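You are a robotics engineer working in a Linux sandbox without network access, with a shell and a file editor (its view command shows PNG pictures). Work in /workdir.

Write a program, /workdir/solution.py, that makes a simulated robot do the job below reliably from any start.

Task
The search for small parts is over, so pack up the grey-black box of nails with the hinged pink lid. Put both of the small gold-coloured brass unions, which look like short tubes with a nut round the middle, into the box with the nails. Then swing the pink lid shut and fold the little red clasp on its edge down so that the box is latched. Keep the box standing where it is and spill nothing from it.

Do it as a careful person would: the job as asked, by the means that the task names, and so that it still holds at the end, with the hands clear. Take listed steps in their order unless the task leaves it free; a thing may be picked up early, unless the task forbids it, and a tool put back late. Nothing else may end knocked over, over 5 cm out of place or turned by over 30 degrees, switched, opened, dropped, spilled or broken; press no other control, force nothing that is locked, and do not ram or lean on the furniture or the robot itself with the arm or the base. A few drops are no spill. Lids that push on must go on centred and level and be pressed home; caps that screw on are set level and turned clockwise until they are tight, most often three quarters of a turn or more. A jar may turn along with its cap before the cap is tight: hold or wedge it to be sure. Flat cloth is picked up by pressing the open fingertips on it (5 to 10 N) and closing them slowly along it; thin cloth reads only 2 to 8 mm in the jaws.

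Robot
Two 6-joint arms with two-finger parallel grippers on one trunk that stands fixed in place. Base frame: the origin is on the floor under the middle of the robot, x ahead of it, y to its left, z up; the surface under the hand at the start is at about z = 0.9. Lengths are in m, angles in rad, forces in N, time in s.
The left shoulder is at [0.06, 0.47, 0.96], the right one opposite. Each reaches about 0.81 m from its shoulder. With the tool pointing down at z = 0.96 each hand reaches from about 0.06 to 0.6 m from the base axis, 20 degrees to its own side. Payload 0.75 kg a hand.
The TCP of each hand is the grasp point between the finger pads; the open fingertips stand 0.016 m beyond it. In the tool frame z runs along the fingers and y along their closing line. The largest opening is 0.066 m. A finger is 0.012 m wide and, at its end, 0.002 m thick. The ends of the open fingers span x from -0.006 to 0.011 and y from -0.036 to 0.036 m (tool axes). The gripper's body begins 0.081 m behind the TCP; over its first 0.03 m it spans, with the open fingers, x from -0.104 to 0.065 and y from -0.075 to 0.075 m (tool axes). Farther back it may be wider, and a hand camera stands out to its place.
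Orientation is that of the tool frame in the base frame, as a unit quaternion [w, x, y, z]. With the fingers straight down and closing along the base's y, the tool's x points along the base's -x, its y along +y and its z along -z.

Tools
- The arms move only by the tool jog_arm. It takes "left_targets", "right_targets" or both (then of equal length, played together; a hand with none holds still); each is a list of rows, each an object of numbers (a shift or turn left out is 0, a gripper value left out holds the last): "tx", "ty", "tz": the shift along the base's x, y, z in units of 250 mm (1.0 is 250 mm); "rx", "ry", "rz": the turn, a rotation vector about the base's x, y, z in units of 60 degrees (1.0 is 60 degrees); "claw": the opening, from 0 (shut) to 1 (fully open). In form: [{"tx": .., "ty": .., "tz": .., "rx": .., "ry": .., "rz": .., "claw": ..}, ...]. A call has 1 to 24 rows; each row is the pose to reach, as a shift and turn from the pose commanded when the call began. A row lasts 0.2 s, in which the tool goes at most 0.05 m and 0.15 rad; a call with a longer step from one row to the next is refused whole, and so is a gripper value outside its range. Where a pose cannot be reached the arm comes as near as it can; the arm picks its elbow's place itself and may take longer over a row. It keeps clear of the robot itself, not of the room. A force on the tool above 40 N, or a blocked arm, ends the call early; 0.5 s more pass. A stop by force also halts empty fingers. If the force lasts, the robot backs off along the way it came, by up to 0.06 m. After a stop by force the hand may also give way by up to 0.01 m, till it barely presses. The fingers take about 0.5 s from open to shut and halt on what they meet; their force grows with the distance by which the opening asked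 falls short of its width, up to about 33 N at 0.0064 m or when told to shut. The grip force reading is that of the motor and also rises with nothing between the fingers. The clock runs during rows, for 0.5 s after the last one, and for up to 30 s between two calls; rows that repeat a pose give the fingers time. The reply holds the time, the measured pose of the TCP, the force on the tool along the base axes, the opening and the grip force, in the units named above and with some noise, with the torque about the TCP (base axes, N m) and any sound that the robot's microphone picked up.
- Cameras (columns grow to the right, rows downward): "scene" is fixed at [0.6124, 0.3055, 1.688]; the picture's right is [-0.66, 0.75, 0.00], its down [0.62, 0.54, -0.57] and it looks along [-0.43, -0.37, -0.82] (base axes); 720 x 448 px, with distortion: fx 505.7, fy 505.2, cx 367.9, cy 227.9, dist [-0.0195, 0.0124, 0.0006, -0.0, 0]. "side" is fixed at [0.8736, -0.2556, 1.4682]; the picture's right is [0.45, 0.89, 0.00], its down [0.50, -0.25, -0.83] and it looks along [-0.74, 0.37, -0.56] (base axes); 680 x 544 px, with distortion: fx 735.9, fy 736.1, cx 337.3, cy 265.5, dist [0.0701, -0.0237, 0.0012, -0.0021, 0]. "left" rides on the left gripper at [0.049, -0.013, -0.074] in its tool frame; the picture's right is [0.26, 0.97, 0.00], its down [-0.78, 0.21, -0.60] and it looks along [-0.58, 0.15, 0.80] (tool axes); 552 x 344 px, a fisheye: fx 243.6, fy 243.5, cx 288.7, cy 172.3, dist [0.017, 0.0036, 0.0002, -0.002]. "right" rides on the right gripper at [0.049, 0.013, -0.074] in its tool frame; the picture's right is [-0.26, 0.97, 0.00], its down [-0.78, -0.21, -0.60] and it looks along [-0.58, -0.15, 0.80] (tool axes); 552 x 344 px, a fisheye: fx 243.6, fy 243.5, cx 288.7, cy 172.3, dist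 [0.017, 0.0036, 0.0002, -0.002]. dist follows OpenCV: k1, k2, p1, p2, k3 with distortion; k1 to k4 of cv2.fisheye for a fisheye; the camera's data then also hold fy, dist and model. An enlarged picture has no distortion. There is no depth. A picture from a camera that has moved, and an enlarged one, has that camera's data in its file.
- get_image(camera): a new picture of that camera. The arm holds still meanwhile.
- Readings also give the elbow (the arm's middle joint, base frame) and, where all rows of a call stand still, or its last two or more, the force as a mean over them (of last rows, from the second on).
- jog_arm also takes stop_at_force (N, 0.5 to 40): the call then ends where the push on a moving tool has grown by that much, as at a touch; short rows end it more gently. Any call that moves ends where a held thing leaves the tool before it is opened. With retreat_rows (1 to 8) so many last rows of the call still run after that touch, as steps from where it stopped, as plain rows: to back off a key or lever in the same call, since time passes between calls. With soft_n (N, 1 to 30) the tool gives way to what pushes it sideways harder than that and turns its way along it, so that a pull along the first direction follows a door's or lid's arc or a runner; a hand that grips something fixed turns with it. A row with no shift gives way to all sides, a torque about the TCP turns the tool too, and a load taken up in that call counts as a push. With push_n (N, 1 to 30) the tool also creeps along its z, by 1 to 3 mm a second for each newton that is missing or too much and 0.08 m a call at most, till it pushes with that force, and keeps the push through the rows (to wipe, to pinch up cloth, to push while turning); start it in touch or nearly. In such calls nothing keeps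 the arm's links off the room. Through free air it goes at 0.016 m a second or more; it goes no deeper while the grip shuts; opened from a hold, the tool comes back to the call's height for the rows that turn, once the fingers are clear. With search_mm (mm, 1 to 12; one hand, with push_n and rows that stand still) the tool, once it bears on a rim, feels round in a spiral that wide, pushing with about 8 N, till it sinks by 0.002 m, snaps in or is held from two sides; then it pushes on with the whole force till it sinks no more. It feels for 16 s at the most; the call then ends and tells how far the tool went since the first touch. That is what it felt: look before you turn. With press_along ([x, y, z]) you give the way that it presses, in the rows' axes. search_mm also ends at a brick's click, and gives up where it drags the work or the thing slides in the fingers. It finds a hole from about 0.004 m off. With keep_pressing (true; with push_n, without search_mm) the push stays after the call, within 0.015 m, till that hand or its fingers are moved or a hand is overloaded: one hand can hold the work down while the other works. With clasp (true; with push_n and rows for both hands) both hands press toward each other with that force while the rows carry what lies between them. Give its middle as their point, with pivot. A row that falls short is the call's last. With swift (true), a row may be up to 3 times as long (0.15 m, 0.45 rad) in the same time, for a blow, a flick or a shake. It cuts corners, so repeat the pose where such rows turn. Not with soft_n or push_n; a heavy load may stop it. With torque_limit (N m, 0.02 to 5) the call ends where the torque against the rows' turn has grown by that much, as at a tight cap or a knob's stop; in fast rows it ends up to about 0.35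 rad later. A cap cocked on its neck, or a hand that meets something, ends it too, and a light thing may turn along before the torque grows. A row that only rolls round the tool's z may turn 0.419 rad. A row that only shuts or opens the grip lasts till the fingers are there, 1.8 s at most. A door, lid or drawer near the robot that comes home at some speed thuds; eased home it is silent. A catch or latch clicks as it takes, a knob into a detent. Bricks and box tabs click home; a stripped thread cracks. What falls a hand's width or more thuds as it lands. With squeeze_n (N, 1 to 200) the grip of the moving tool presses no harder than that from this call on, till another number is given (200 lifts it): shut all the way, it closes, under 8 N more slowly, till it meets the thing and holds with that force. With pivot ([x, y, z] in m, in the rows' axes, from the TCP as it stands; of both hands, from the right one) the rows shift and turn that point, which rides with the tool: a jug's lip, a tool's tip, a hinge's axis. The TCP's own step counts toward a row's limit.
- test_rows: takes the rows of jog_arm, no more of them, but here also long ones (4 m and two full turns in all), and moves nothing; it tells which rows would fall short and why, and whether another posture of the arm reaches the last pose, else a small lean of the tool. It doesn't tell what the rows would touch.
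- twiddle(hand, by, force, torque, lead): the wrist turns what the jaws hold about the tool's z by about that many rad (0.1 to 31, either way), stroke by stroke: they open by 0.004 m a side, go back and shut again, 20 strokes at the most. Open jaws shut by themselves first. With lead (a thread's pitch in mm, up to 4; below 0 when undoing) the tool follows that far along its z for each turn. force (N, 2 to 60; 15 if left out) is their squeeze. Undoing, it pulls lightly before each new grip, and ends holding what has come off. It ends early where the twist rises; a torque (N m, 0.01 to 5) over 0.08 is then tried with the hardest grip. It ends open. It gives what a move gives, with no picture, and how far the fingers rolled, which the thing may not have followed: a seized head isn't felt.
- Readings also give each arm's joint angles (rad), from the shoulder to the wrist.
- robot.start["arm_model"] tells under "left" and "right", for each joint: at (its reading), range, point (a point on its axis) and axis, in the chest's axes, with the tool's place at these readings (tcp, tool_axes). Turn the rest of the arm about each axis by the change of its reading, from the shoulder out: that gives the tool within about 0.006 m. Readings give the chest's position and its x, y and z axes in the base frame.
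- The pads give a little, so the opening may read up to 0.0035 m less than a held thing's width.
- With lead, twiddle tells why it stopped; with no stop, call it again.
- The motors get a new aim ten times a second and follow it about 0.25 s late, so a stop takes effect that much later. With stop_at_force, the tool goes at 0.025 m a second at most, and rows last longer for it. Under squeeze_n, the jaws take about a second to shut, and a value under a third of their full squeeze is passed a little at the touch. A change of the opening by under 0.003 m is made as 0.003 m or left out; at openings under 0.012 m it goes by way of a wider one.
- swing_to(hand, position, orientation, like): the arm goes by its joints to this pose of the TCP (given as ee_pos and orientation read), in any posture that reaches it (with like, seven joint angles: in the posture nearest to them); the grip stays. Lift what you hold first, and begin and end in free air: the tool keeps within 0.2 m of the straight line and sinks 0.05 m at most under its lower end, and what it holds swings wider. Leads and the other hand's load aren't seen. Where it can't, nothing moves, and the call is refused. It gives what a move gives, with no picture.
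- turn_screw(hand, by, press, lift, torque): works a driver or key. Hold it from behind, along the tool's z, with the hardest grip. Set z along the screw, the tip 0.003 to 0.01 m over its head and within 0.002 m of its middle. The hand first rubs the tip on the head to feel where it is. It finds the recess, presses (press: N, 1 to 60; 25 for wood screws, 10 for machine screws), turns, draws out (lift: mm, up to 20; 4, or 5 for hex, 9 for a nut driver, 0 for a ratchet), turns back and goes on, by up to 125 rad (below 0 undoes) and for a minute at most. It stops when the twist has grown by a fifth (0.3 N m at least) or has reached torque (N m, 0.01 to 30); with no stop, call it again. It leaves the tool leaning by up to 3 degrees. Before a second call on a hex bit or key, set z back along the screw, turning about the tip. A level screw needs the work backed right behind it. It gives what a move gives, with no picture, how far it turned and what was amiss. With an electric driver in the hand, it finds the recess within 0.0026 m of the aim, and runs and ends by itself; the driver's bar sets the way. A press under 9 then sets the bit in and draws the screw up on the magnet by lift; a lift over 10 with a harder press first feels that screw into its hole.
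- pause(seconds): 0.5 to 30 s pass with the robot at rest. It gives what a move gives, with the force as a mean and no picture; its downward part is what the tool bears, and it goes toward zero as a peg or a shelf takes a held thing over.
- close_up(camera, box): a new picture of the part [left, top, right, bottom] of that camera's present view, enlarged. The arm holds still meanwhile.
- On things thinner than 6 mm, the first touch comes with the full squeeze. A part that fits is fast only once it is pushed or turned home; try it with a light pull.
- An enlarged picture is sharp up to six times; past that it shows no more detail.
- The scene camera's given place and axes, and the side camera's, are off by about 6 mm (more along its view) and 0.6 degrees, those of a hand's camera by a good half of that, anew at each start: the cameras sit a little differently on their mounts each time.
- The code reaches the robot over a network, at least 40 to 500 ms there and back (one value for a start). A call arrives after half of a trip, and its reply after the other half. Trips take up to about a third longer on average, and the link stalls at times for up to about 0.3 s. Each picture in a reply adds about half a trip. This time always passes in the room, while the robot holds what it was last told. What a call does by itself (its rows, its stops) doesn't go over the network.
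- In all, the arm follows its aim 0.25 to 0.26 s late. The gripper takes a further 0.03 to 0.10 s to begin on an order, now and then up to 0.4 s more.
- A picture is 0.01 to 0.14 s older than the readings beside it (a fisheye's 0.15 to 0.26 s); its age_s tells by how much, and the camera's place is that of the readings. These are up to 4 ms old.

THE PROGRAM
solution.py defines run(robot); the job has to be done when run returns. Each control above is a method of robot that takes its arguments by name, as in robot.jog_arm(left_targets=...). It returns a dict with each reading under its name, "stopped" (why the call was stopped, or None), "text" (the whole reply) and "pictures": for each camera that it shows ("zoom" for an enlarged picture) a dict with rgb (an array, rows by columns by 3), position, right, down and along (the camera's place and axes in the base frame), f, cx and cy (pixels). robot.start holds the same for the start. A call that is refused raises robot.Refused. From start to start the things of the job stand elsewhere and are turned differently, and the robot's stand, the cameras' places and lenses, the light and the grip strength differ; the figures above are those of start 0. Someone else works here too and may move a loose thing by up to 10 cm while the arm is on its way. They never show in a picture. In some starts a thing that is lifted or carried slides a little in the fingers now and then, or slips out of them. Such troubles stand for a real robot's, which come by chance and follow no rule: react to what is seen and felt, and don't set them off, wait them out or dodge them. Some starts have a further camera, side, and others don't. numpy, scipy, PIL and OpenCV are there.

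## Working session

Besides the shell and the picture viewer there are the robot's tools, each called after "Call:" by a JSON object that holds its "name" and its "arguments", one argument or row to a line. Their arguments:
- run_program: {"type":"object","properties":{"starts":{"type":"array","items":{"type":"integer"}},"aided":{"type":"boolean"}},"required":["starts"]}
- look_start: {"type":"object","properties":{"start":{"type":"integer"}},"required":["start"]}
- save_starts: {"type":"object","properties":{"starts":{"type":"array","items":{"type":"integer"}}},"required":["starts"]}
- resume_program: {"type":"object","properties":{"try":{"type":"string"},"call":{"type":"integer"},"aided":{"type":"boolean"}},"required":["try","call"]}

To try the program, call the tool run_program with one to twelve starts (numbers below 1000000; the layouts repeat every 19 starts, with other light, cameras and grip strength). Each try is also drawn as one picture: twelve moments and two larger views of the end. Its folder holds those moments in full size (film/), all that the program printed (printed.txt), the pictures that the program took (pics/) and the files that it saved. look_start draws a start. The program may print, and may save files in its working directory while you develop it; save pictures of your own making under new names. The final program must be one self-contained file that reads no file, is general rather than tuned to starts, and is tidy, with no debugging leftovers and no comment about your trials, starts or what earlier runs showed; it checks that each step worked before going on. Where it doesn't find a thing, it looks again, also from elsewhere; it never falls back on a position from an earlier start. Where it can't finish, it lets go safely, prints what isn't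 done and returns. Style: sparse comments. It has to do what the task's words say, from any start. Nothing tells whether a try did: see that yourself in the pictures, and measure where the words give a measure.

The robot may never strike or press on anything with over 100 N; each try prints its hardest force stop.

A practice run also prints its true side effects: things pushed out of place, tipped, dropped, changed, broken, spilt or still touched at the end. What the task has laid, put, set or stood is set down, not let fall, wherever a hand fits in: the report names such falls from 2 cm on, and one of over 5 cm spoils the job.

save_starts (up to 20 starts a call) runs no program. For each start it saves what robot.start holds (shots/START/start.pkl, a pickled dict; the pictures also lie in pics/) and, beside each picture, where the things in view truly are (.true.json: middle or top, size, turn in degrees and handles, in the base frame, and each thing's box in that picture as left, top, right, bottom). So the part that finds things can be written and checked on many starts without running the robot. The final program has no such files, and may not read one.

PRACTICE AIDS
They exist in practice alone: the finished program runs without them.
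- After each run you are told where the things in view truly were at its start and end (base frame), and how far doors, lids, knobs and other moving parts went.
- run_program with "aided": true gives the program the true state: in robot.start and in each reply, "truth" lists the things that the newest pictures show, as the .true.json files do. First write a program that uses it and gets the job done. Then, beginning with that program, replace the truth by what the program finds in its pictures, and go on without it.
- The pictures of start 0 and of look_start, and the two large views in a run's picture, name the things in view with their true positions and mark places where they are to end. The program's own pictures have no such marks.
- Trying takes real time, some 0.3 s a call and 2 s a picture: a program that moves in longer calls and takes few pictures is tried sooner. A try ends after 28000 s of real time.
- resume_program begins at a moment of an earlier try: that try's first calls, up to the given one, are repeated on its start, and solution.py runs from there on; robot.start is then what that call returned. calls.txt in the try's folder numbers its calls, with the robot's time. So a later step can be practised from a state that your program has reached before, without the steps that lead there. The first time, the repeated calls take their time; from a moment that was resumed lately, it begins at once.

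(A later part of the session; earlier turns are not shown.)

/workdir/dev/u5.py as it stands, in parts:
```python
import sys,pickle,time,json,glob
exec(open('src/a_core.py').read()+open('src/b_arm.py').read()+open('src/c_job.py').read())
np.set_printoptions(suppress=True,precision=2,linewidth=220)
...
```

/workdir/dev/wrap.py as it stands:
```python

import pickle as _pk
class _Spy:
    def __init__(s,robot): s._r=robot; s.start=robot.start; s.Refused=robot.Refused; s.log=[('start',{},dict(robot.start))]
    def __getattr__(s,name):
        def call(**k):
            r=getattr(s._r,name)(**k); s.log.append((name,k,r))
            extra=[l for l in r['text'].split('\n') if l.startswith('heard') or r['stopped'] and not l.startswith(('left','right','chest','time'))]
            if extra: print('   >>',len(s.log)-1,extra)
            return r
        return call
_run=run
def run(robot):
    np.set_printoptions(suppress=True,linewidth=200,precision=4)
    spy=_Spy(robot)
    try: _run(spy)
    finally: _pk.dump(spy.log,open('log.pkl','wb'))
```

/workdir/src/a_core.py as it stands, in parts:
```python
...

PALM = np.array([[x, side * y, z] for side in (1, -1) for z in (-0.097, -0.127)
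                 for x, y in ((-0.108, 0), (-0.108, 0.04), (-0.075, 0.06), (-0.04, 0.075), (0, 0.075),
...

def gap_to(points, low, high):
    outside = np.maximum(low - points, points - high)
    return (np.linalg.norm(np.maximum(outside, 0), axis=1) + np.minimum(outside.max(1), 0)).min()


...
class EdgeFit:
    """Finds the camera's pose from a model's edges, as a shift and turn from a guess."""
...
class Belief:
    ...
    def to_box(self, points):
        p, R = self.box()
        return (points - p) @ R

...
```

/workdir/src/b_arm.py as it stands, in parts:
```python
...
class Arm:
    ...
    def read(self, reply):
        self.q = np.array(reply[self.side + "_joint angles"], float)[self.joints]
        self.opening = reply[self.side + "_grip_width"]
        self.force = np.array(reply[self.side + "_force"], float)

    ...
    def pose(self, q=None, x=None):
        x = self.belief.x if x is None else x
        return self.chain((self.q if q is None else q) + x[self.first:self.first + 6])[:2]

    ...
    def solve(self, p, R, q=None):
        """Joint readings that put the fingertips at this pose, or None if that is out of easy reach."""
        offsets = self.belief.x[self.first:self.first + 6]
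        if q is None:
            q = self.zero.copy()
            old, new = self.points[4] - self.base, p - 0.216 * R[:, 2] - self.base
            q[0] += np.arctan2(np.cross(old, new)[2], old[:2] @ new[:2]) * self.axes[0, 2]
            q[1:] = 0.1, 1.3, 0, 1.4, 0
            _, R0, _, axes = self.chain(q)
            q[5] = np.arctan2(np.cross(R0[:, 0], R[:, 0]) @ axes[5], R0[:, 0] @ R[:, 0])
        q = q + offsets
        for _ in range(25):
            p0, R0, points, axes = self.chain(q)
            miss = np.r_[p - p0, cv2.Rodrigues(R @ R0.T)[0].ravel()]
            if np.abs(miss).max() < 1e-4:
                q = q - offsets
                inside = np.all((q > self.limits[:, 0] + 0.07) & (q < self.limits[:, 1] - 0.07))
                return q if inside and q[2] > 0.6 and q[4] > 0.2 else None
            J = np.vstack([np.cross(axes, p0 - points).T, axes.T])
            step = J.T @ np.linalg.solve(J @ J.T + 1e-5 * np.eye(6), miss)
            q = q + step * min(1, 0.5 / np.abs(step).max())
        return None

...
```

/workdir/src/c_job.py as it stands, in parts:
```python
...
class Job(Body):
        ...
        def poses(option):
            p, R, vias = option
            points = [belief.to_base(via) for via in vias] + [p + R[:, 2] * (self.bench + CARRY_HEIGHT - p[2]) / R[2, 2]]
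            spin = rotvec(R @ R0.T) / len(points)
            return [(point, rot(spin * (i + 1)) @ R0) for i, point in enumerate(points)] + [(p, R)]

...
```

View /workdir/v/a.png

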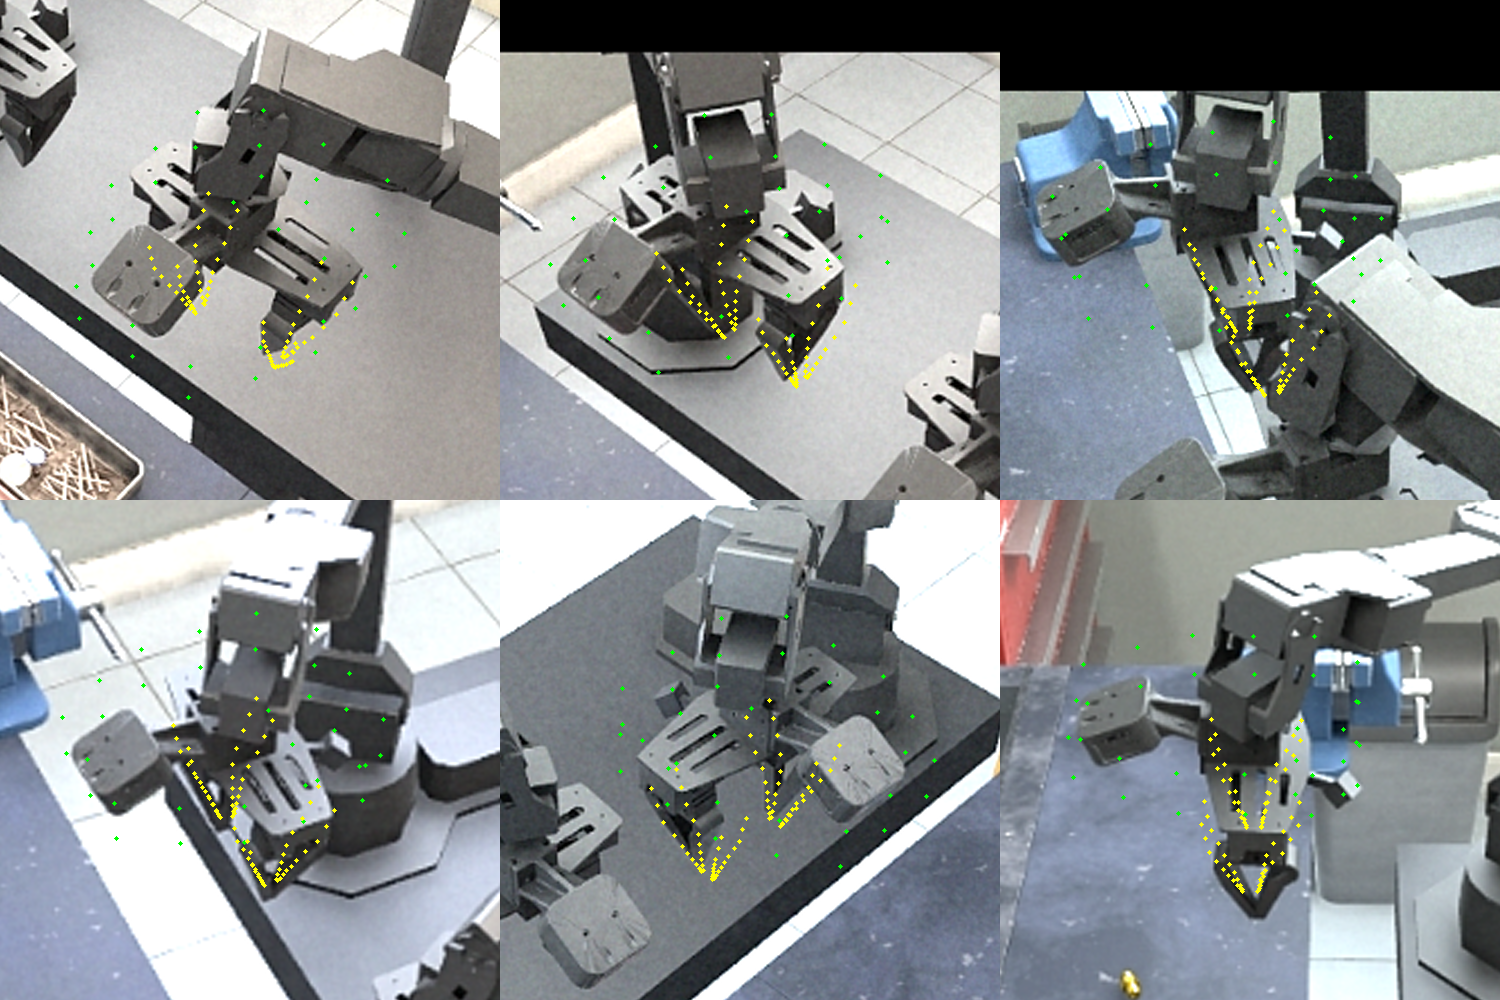

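```bash
cd /workdir; python3 - <<'E'
import re
s=open('src/a_core.py').read()
a=s.index("PALM = np.array"); b=s.index("def gap_to(")
s=s[:a]+'''PALM = np.array([[x, side * y, z] for side in (1, -1) for z in (-0.092, -0.127)
                 for x, y in ((-0.108, 0.03), (-0.07, 0.03), (-0.03, 0.04), (-0.024, 0.075), (0.028, 0.075), (0.035, 0.04))]
                + [[x, side * 0.025, z] for side in (1, 0, -1) for x, z in ((0.045, -0.08), (0.066, -0.092), (0.06, -0.115))])


'''+s[b:]
open('src/a_core.py','w').write(s)
s=open('src/b_arm.py').read()
s=s.replace('''        offsets = self.belief.x[self.first:self.first + 6]
        if q is None:
''','''        offsets, fresh = self.belief.x[self.first:self.first + 6], q is None
        if fresh:
''')
s=s.replace('''                q = q - offsets
''','''                q = q - offsets
                if fresh:
                    q[5] = (q[5] + np.pi) % (2 * np.pi) - np.pi
''')
open('src/b_arm.py','w').write(s)
E
python3 dev/u5.py | grep -E "press|lid|^1[058] " 
cat > dev/dbg.py <<'E'

def _wrapm(cls,name,fmt):
    old=getattr(cls,name)
    def new(self,*a,**k):
        r=old(self,*a,**k)
        try: t=fmt(self,r,*a,**k)
        except Exception as e: t=f'fmt {e!r}'
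        if t: print(f'[{len(self.robot.log)-1}] {name}',t)
        return r
    setattr(cls,name,new)
_mm=lambda v:(np.asarray(v)*1e3).round(1)
_last=[]
_ob=EdgeFit.best
def _best(s):
    r=_ob(s); _last.append((r[0],int(r[1]),float((np.linalg.norm(r[2][:3])*1e3).round(1)))); return r
EdgeFit.best=_best
def _f(s,r,arm):
    t=f'{arm.side[0]} {r[1]} {_last} box {_mm(s.belief.x[24:27])} {np.degrees(s.belief.x[27]):.1f}'; _last.clear(); return t
_wrapm(Body,'look',_f)
_wrapm(Job,'spot_near',lambda s,r,*a:r and f'{_mm(r.middle)} {np.degrees(np.arctan2(r.axis[1],r.axis[0]))%180:.0f} doubt {r.doubt:.2f}' or 'none')
_wrapm(Body,'grip',lambda s,r,arm,o:f'{o:.3f} -> {arm.opening} at {_mm(s.belief.to_box(arm.pose()[0]))} {_mm(arm.pose()[0])}')
_wrapm(Job,'count_inside',lambda s,r,arm:str([_mm(s.belief.to_box(p)) for p in s.inside]))
if VERBOSE: _wrapm(Body,'move',lambda s,r,arm,poses,*a,**k:f'{arm.side[0]} to {_mm(s.belief.to_box(poses[-1][0]))} err {_mm(arm.pose()[0]-poses[-1][0])} F {arm.force}')
def _note(s): print('   ',*[f'{a.side[0]} {_mm(s.belief.to_box(a.pose()[0]))} F {a.force} {np.linalg.norm(a.force):.0f}' for a in s.arms],s.clicked)
Job.note=_note
E
cat > mk.sh <<'E'
#!/bin/bash
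cd /workdir; (cat src/a_core.py src/b_arm.py src/c_job.py; echo "VERBOSE=${1:-0}"; cat dev/dbg.py $2 dev/wrap.py) > solution.py; python3 -c "import ast;ast.parse(open('solution.py').read())"
E
chmod +x mk.sh; ./mk.sh 1
```

```text
  box (np.float64(0.36), np.float64(-0.03), np.float64(0.92)) lid right (-1, 0.75, 0)
    press left 1.0 0.43 z [ 0.7  -0.12 -0.7 ] x [0.18 0.98 0.01] lead [2.02 4.84 0.44] [ 1.37  0.57  1.37 -0.87  1.06 -0.  ]
    press left -1.0 4.22 z [-0.47 -0.67 -0.57] x [-0.23  0.72 -0.66] lead [-2.5   3.67 -3.04] [ 0.68  0.95  0.74  0.98  1.45 -0.99]
    press right 1.0 0.45 z [ 0.7   0.12 -0.7 ] x [ 0.18 -0.98  0.01] lead [ 2.02 -4.84  0.44] [ 1.34  0.39  1.67 -0.93  0.96  0.1 ]
    press right -1.0 1.76 z [-0.47  0.67 -0.57] x [-0.23 -0.72 -0.66] lead [-2.5  -3.67 -3.04] [ 0.59  0.77  1.07  0.98  1.44 -1.17]
  box (np.float64(0.41), np.float64(-0.08), np.float64(0.92)) lid right (-1, 0.75, 0)
    press left 1.0 0.46 z [ 0.69 -0.19 -0.69] x [ 0.19  0.98 -0.08] lead [ 2.04  4.86 -0.  ] [ 1.29  0.74  1.05 -0.8   1.03 -0.11]
    press left -1.0 inf
    press right 1.0 0.44 z [ 0.7   0.12 -0.7 ] x [ 0.18 -0.98  0.01] lead [ 2.02 -4.84  0.44] [ 1.2   0.29  1.82 -0.98  0.82  0.06]
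    press right -1.0 2.73 z [-0.47  0.67 -0.57] x [-0.23 -0.72 -0.66] lead [-2.5  -3.67 -3.04] [ 0.47  0.85  0.93  0.95  1.57 -1.18]
  box (np.float64(0.36), np.float64(-0.08), np.float64(0.92)) lid right (-1, 0.75, 0)
    press left 1.0 0.42 z [ 0.7  -0.12 -0.7 ] x [ 0.    0.98 -0.17] lead [1.14 0.06 0.37] [ 1.39  0.73  1.07 -0.82  1.16  0.16]
    press left -1.0 inf
    press right 1.0 0.46 z [ 0.7   0.12 -0.7 ] x [ 0.18 -0.98  0.01] lead [ 2.02 -4.84  0.44] [ 1.32  0.25  1.89 -0.98  0.89  0.16]
    press right -1.0 0.64 z [-0.5   0.5  -0.71] x [-0.22 -0.87 -0.45] lead [-2.46 -4.36 -1.95] [ 0.57  0.73  1.05  0.76  1.57 -0.99]
10 (0.556, 0.176) l tilt 35.0 lean 0.0 along 0.2 op 0.035 [ 0.34  0.69  1.11  0.62  1.2  -1.45] drop (2, 25.0, 20.0) 1.03 True 0.5
10 (0.463, -0.251) r tilt 0.0 lean 0.0 along 0.0 op 0.035 [ 0.5   0.42  1.46 -0.    1.26 -0.39] drop (2, 0.0, 5.0) 1.22 True 0.2
15 (0.487, 0.133) l tilt 15.0 lean 0.0 along 0.0 op 0.035 [ 0.75  0.62  1.15 -0.24  1.25  1.09] drop (3, 10.0, 16.0) 1.12 True 0.5
15 (0.506, -0.137) r tilt 40.0 lean 0.0 along 0.0 op 0.035 [ 0.4   0.73  1.08  0.72  1.36 -1.7 ] drop (3, 5.0, 38.0) 1.31 True 1.6
18 (0.543, 0.136) l tilt 35.0 lean 0.0 along 0.0 op 0.035 [ 0.79  0.72  1.07 -0.62  1.19  1.4 ] drop (2, 25.0, 38.0) 1.05 True 0.6
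18 (0.441, -0.314) r tilt 0.0 lean 0.0 along 0.0 op 0.035 [0.38 0.27 1.7  0.   1.17 0.97] drop (2, 0.0, 5.0) 1.23 True 0.2
```

Call:
{"name": "run_program", "arguments": {
  "starts": [0]
}}

```text
start 0: the program crashed; ended at 4 s after 2 calls; force stops 0; side effects: none; picture: runs/010_start0/film.png
truly, at the start (base frame, m): brass union middle [0.422, 0.201, 0.906], turned 118.0 degrees; nail box middle [0.359, -0.03, 0.917], turned -90.0 degrees; brass union middle [0.323, -0.183, 0.906], turned 96.0 degrees; nail box lid middle [0.454, -0.03, 0.935], turned to 166.0 degrees (shut 0.0, open 166.0); nail box clasp middle [0.507, -0.03, 0.953], turned to 60.0 degrees (shut 0.0, open 60.0); rusty nail middle [0.339, 0.034, 0.914], turned -65.0 degrees; rusty nail middle [0.343, 0.025, 0.917], turned -128.0 degrees; rusty nail middle [0.328, 0.032, 0.906], turned -88.0 degrees; rusty nail middle [0.359, 0.033, 0.916], turned 45.0 degrees; rusty nail middle [0.338, 0.03, 0.909], turned -124.0 degrees; rusty nail middle [0.352, 0.029, 0.913], turned 120.0 degrees; rusty nail middle [0.349, 0.029, 0.91], turned 67.0 degrees; rusty nail middle [0.339, 0.03, 0.906], turned 93.0 degrees; rusty nail middle [0.348, 0.027, 0.906], turned -85.0 degrees; rusty nail middle [0.366, 0.027, 0.913], turned -77.0 degrees; rusty nail middle [0.358, 0.029, 0.909], turned -106.0 degrees
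truly, at the end (base frame, m): brass union middle [0.422, 0.201, 0.906], turned 118.0 degrees; nail box middle [0.359, -0.03, 0.917], turned -90.0 degrees; brass union middle [0.323, -0.183, 0.906], turned 96.0 degrees; nail box lid middle [0.454, -0.03, 0.935], turned to 166.0 degrees (shut 0.0, open 166.0); nail box clasp middle [0.507, -0.03, 0.953], turned to 60.0 degrees (shut 0.0, open 60.0); vice jaw middle [0.234, -0.65, 0.97], slid to 0.0 (shut 0.0, open 0.08); vice screw bar middle [0.16, -0.65, 0.946], turned to 0.0 degrees (shut 0.0, open 200.0); rusty nail middle [0.357, -0.095, 0.913], turned 116.0 degrees; rusty nail middle [0.343, -0.096, 0.91], turned -120.0 degrees; rusty nail middle [0.341, -0.094, 0.906], turned 91.0 degrees; rusty nail middle [0.375, -0.095, 0.912], turned 96.0 degrees; rusty nail middle [0.332, -0.093, 0.906], turned -87.0 degrees; rusty nail middle [0.361, -0.092, 0.906], turned 95.0 degrees; rusty nail middle [0.364, -0.092, 0.913], turned -69.0 degrees; rusty nail middle [0.383, -0.096, 0.913], turned -130.0 degrees; rusty nail middle [0.361, -0.091, 0.91], turned -104.0 degrees
truly, parts that move: nail box lid turns from 0 (shut) to 166 (open) degrees: 166 at the start, 166 to 166 on the way, 166 at the end; nail box clasp turns from 0 (shut) to 60 (open) degrees: 60 at the start, 60 to 60 on the way, 60 at the end; vice jaw slides from 0 (shut) to 80 (open) mm: 0 at the start, 0 to 0 on the way, 0 at the end; vice screw bar turns from 0 (shut) to 200 (open) degrees: 0 at the start, 0 to 0 on the way, 0 at the end
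Traceback (most recent call last):
  File "solution.py", line 1054, in run
    try: _run(spy)
         ~~~~^^^^^
  File "solution.py", line 1008, in run
    job.work()
    ~~~~~~~~^^
  File "solution.py", line 996, in work
    if not self.find_box([View(self.robot.start["pictures"][name]) for name in self.fixed]):
           ~~~~~~~~~~~~~^^^^^^^^^^^^^^^^^^^^^^^^^^^^^^^^^^^^^^^^^^^^^^^^^^^^^^^^^^^^^^^^^^^
  File "solution.py", line 668, in find_box
    views = list(views) + [self.picture(name) for name in self.fixed]
                           ~~~~~~~~~~~~^^^^^^
  File "solution.py", line 581, in picture
    return View(self.take(self.robot.get_image(camera=name))["pictures"][name])
                ~~~~~~~~~^^^^^^^^^^^^^^^^^^^^^^^^^^^^^^^^^^^
  File "solution.py", line 498, in take
    arm.read(reply)
    ~~~~~~~~^^^^^^^
  File "solution.py", line 392, in read
    self.q = np.array(reply[self.side + "_joint angles"], float)[self.joints]
                      ~~~~~^^^^^^^^^^^^^^^^^^^^^^^^^^^^^
KeyError: 'left_joint angles'
```

```bash
cd /workdir && cat mk.sh && cat src/b_arm.py && cat dev/dbg.py dev/wrap.py
```

```text
#!/bin/bash
cd /workdir; (cat src/a_core.py src/b_arm.py src/c_job.py; echo "VERBOSE=${1:-0}"; cat dev/dbg.py $2 dev/wrap.py) > solution.py; python3 -c "import ast;ast.parse(open('solution.py').read())"

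# ---------------------------------------------------------------- moving

class Arm:
    """One arm's kinematics and readings, and the pose that it was last told."""

    def __init__(self, start, side, belief):
        self.side, self.belief = side, belief
        self.first = 0 if side == "left" else 12
        model = start["arm_model"][side]
        chest, origin = np.array(start["chest axes"], float).T, np.array(start["chest position"], float)
        self.joints = [i for i, axis in enumerate(model["axis"]) if np.linalg.norm(axis) > 0.5]
        self.zero, self.limits, points, axes = (
            np.array(model[key], float)[self.joints] for key in ("at", "range", "point", "axis"))
        self.points, self.axes = points @ chest.T + origin, unit(axes @ chest.T)
        self.tool = Rotation.from_matrix(chest @ np.array(model["tool_axes"], float).T).as_matrix()
        self.tip = chest @ model["tcp"] + origin + self.tool @ TIP
        self.base, self.shoulder = self.points[0], self.points[1]
        self.read(start)
        self.aim, self.told, self.claw = self.q, self.chain(self.q)[:2], 1.0
        view = View(start["pictures"][side])
        self.mount = (view.p - self.told[0]) @ self.told[1], self.told[1].T @ view.R

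    def read(self, reply):
        self.q = np.array(reply[self.side + "_joint angles"], float)[self.joints]
        self.opening = reply[self.side + "_grip_width"]
        self.force = np.array(reply[self.side + "_force"], float)

    def chain(self, q):
        R, t, points, axes = np.eye(3), np.zeros(3), [], []
        for point, axis, angle in zip(self.points, self.axes, q - self.zero):
            points.append(R @ point + t)
            axes.append(R @ axis)
            R = R @ rot(axis * angle)
            t = points[-1] - R @ point
        return R @ self.tip + t, R @ self.tool, np.array(points), np.array(axes)

    def pose(self, q=None, x=None):
        x = self.belief.x if x is None else x
        return self.chain((self.q if q is None else q) + x[self.first:self.first + 6])[:2]

    def camera_on_hand(self, x):
        error = x[self.first + 6:self.first + 12]
        return self.mount[0] + error[:3], rot(error[3:]) @ self.mount[1]

    def camera(self, x):
        (p, R), (cp, cR) = self.pose(x=x), self.camera_on_hand(x)
        return p + R @ cp, R @ cR

    def solve(self, p, R, q=None):
        """Joint readings that put the fingertips at this pose, or None if that is out of easy reach."""
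        offsets, fresh = self.belief.x[self.first:self.first + 6], q is None
        if fresh:
            q = self.zero.copy()
            old, new = self.points[4] - self.base, p - 0.216 * R[:, 2] - self.base
            q[0] += np.arctan2(np.cross(old, new)[2], old[:2] @ new[:2]) * self.axes[0, 2]
            q[1:] = 0.1, 1.3, 0, 1.4, 0
            _, R0, _, axes = self.chain(q)
            q[5] = np.arctan2(np.cross(R0[:, 0], R[:, 0]) @ axes[5], R0[:, 0] @ R[:, 0])
        q = q + offsets
        for _ in range(25):
            p0, R0, points, axes = self.chain(q)
            miss = np.r_[p - p0, cv2.Rodrigues(R @ R0.T)[0].ravel()]
            if np.abs(miss).max() < 1e-4:
                q = q - offsets
                if fresh:
                    q[5] = (q[5] + np.pi) % (2 * np.pi) - np.pi
                inside = np.all((q > self.limits[:, 0] + 0.07) & (q < self.limits[:, 1] - 0.07))
                return q if inside and q[2] > 0.6 and q[4] > 0.2 else None
            J = np.vstack([np.cross(axes, p0 - points).T, axes.T])
            step = J.T @ np.linalg.solve(J @ J.T + 1e-5 * np.eye(6), miss)
            q = q + step * min(1, 0.5 / np.abs(step).max())
        return None

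    def strain(self, poses):
        """How awkward the worst of these poses is; infinite if the arm cannot pass through them."""
        q, worst = None, 0.0
        for p, R in poses:
            q = self.solve(p, R, q)
            if q is None or q[2] < 0.7 or q[4] < 0.3 or abs(q[5]) > 2.85:
                return np.inf
            worst = max(worst, 4 * max(0, 1.05 - q[2]) + 2 * max(0, 0.6 - q[4]) + 0.1 * abs(q[5]))
        return worst

    def path(self, poses, step):
        """Joint readings along straight lines through these poses."""
        path, last = [self.q], self.pose()
        for pose in poses:
            for p, R in between(last, pose, step):
                q = self.solve(p, R, path[-1])
                if q is not None:
                    path.append(q)
            last = pose
        if np.linalg.norm(self.pose(path[-1])[0] - last[0]) > 0.002:
            raise Trouble(f"the {self.side} arm cannot reach a pose that it needs")
        return path[1:] or path

    def aims(self, path):
        """Leads each joint by the lag that its friction causes."""
        aims, last, way = [], self.q, np.zeros(6)
        for q in path:
            moves = np.abs(q - last) > 0.002
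            way, last = np.where(moves, np.sign(q - last), way), np.where(moves, q, last)
            aims.append(q + way * FRICTION_LAG)
        return aims

    def assume(self, aim):
        self.aim, self.told = aim, self.chain(aim)[:2]

    def row(self, pose, claw):
        shift = (pose[0] - pose[1] @ TIP - self.told[0] + self.told[1] @ TIP) / 0.25
        spin = rotvec(pose[1] @ self.told[1].T) / (np.pi / 3)
        return dict(zip(("tx", "ty", "tz", "rx", "ry", "rz", "claw"), map(float, (*shift, *spin, claw))))


class Body:
    """The robot: its calls, its pictures and the belief that they build up."""

    def __init__(self, robot):
        self.robot, self.belief = robot, Belief()
        self.arms = [Arm(robot.start, side, self.belief) for side in ("left", "right")]
        self.fixed = [name for name in ("scene", "side") if name in robot.start["pictures"]]
        self.lid_angle, self.lid_touched, self.clicked = LID_OPEN, False, False

    @property
    def bench(self):
        return self.belief.x[26]

    def take(self, reply):
        for arm in self.arms:
            arm.read(reply)
        self.clicked |= any("click" in line for line in reply["text"].split("\n") if line.startswith("heard"))
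        return reply

    def drive(self, aims, hold=1, claws=None):
        """Plays lists of joint aims, one list an arm. Returns False if the robot stopped early."""
        poses = {arm: [arm.told] + [arm.chain(q)[:2] for q in qs] for arm, qs in aims.items()}
        rows = []
        for i in range(max(map(len, aims.values()))):
            parts = {arm: between(ps[min(i, len(ps) - 1)], ps[min(i + 1, len(ps) - 1)], 0.042, 0.13)
                     for arm, ps in poses.items()}
            for k in range(max(map(len, parts.values()))):
                rows.append({arm: (ps[min(k, len(ps) - 1)], claws[i] if claws else arm.claw) for arm, ps in parts.items()})
        rows += rows[-1:] * hold
        for i in range(0, len(rows), 22):
            part = rows[i:i + 22]
            reply = self.take(self.robot.jog_arm(
                **{arm.side + "_targets": [arm.row(*row[arm]) for row in part] for arm in aims}))
            for arm in aims:
                arm.aim, (arm.told, arm.claw) = aims[arm][-1], part[-1][arm]
                if reply["stopped"]:
                    arm.assume(arm.q)
            if reply["stopped"]:
                return False
        return True

    def follow(self, paths, free=True, **options):
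        aims = {arm: arm.aims(path) for arm, path in paths.items()}
        if not self.drive(aims, **options):
            return False
        if free:
            for arm, path in paths.items():
                arm.assume(arm.aim + 0.8 * (arm.q - path[-1]))
        return True

    def move(self, arm, poses, step=0.015, tolerance=None, **options):
        if not self.follow({arm: arm.path(poses, step)}, **options):
            return False
        for _ in range(4 if tolerance else 0):
            if np.linalg.norm(arm.pose()[0] - poses[-1][0]) < tolerance:
                break
            if not self.follow({arm: arm.path(poses[-1:], 0.005)}, **options):
                return False
        return True

    def overhead(self, arm, p, R):
        """A path to this pose that keeps well over everything on the bench."""
        level = self.bench + 0.11
        p0, R0 = arm.pose()
        path = arm.path([(p0 + UP * (level - p0[2]), R0)], 0.02) if p0[2] < level - 0.02 else [arm.q]
        above = p + UP * max(0, level - p[2])
        q0, q1 = path[-1], arm.solve(above, R)
        if q1 is None:
            raise Trouble(f"the {arm.side} arm cannot reach a pose that it needs")
        p0 = arm.pose(q0)[0]
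        n = int(max(np.linalg.norm(above - p0) / 0.025, np.abs(q1 - q0).max() / 0.1)) + 1
        for s in np.arange(1, n + 1) / n:
            q = q0 + s * (q1 - q0)
            straight = arm.solve(p0 + s * (above - p0), arm.pose(q)[1], q)
            path.append(q if straight is None else straight)
        return path

    def travel(self, arm, p, R, opening=None, tolerance=0.004):
        path = self.overhead(arm, p, R)
        if opening is not None:
            arm.claw = opening / MAX_OPENING
        if not (self.follow({arm: path}) and self.move(arm, [(p, R)], tolerance=tolerance)):
            raise Trouble(f"the {arm.side} arm was stopped on its way")

    def grip(self, arm, opening):
        arm.claw = min(1.0, opening / MAX_OPENING)
        self.take(self.robot.jog_arm(**{arm.side + "_targets": [arm.row(arm.told, arm.claw)] * 3}))

    def park(self, *arms):
        paths = {}
        for arm in arms:
            p = np.array([arm.base[0] + 0.22, 0.85 * arm.base[1], self.bench + 0.2])
            if np.linalg.norm(arm.pose()[0] - p) > 0.04:
                paths[arm] = self.overhead(arm, p, frame(-UP, Y))
        if paths and not self.follow(paths):
            raise Trouble("an arm was stopped on its way back")

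    def picture(self, name):
        return View(self.take(self.robot.get_image(camera=name))["pictures"][name])

    def look(self, arm):
        """A hand camera's picture, which also refines the belief; tells whether the box was found in it."""
        view, belief = self.picture(arm.side), self.belief
        if arm.opening > MAX_OPENING - 0.002:
            edges = finger_edges(arm.opening)
            belief.fit(view, view.dark(), lambda eye: edges, arm.camera_on_hand, (0.0005, 0.001), 35)
        view.p, view.R = arm.camera_on_hand(belief.x)
        for points in finger_points(arm.opening, 0.003):
            cv2.fillConvexPoly(view.hidden, cv2.convexHull(view.project(points).astype(np.int32)), 1)
        view.p, view.R = arm.camera(belief.x)
        top = np.array(list(itertools.product(np.linspace(-0.03, 0.03, 7), np.linspace(-0.08, 0.08, 17), [0.048])))
        for angle in (0, LID_OPEN):
            if self.lid_touched and view.share(view.pink(), belief.to_base(swung(top, angle))) > 0.6:
                self.lid_angle = angle

        def camera(x):
            (p, R), (box_p, box_R) = arm.camera(x), belief.box(x)
            return (p - box_p) @ box_R, box_R.T @ R

        belief.loosen(np.arange(6) + arm.first, 0.0007)
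        found = belief.fit(view, view.bright_red(), lambda eye: box_edges(eye, self.lid_angle),
                           camera, (0.0006, 0.002), 55)
        view.p, view.R = arm.camera(belief.x)
        return view, found


def _wrapm(cls,name,fmt):
    old=getattr(cls,name)
    def new(self,*a,**k):
        r=old(self,*a,**k)
        try: t=fmt(self,r,*a,**k)
        except Exception as e: t=f'fmt {e!r}'
        if t: print(f'[{len(self.robot.log)-1}] {name}',t)
        return r
    setattr(cls,name,new)
_mm=lambda v:(np.asarray(v)*1e3).round(1)
_last=[]
_ob=EdgeFit.best
def _best(s):
    r=_ob(s); _last.append((r[0],int(r[1]),float((np.linalg.norm(r[2][:3])*1e3).round(1)))); return r
EdgeFit.best=_best
def _f(s,r,arm):
    t=f'{arm.side[0]} {r[1]} {_last} box {_mm(s.belief.x[24:27])} {np.degrees(s.belief.x[27]):.1f}'; _last.clear(); return t
_wrapm(Body,'look',_f)
_wrapm(Job,'spot_near',lambda s,r,*a:r and f'{_mm(r.middle)} {np.degrees(np.arctan2(r.axis[1],r.axis[0]))%180:.0f} doubt {r.doubt:.2f}' or 'none')
_wrapm(Body,'grip',lambda s,r,arm,o:f'{o:.3f} -> {arm.opening} at {_mm(s.belief.to_box(arm.pose()[0]))} {_mm(arm.pose()[0])}')
_wrapm(Job,'count_inside',lambda s,r,arm:str([_mm(s.belief.to_box(p)) for p in s.inside]))
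if VERBOSE: _wrapm(Body,'move',lambda s,r,arm,poses,*a,**k:f'{arm.side[0]} to {_mm(s.belief.to_box(poses[-1][0]))} err {_mm(arm.pose()[0]-poses[-1][0])} F {arm.force}')
def _note(s): print('   ',*[f'{a.side[0]} {_mm(s.belief.to_box(a.pose()[0]))} F {a.force} {np.linalg.norm(a.force):.0f}' for a in s.arms],s.clicked)
Job.note=_note

import pickle as _pk
class _Spy:
    def __init__(s,robot): s._r=robot; s.start=robot.start; s.Refused=robot.Refused; s.log=[('start',{},dict(robot.start))]
    def __getattr__(s,name):
        def call(**k):
            r=getattr(s._r,name)(**k); s.log.append((name,k,r))
            extra=[l for l in r['text'].split('\n') if l.startswith('heard') or r['stopped'] and not l.startswith(('left','right','chest','time'))]
            if extra: print('   >>',len(s.log)-1,extra)
            return r
        return call
_run=run
def run(robot):
    np.set_printoptions(suppress=True,linewidth=200,precision=4)
    spy=_Spy(robot)
    try: _run(spy)
    finally: _pk.dump(spy.log,open('log.pkl','wb'))
```

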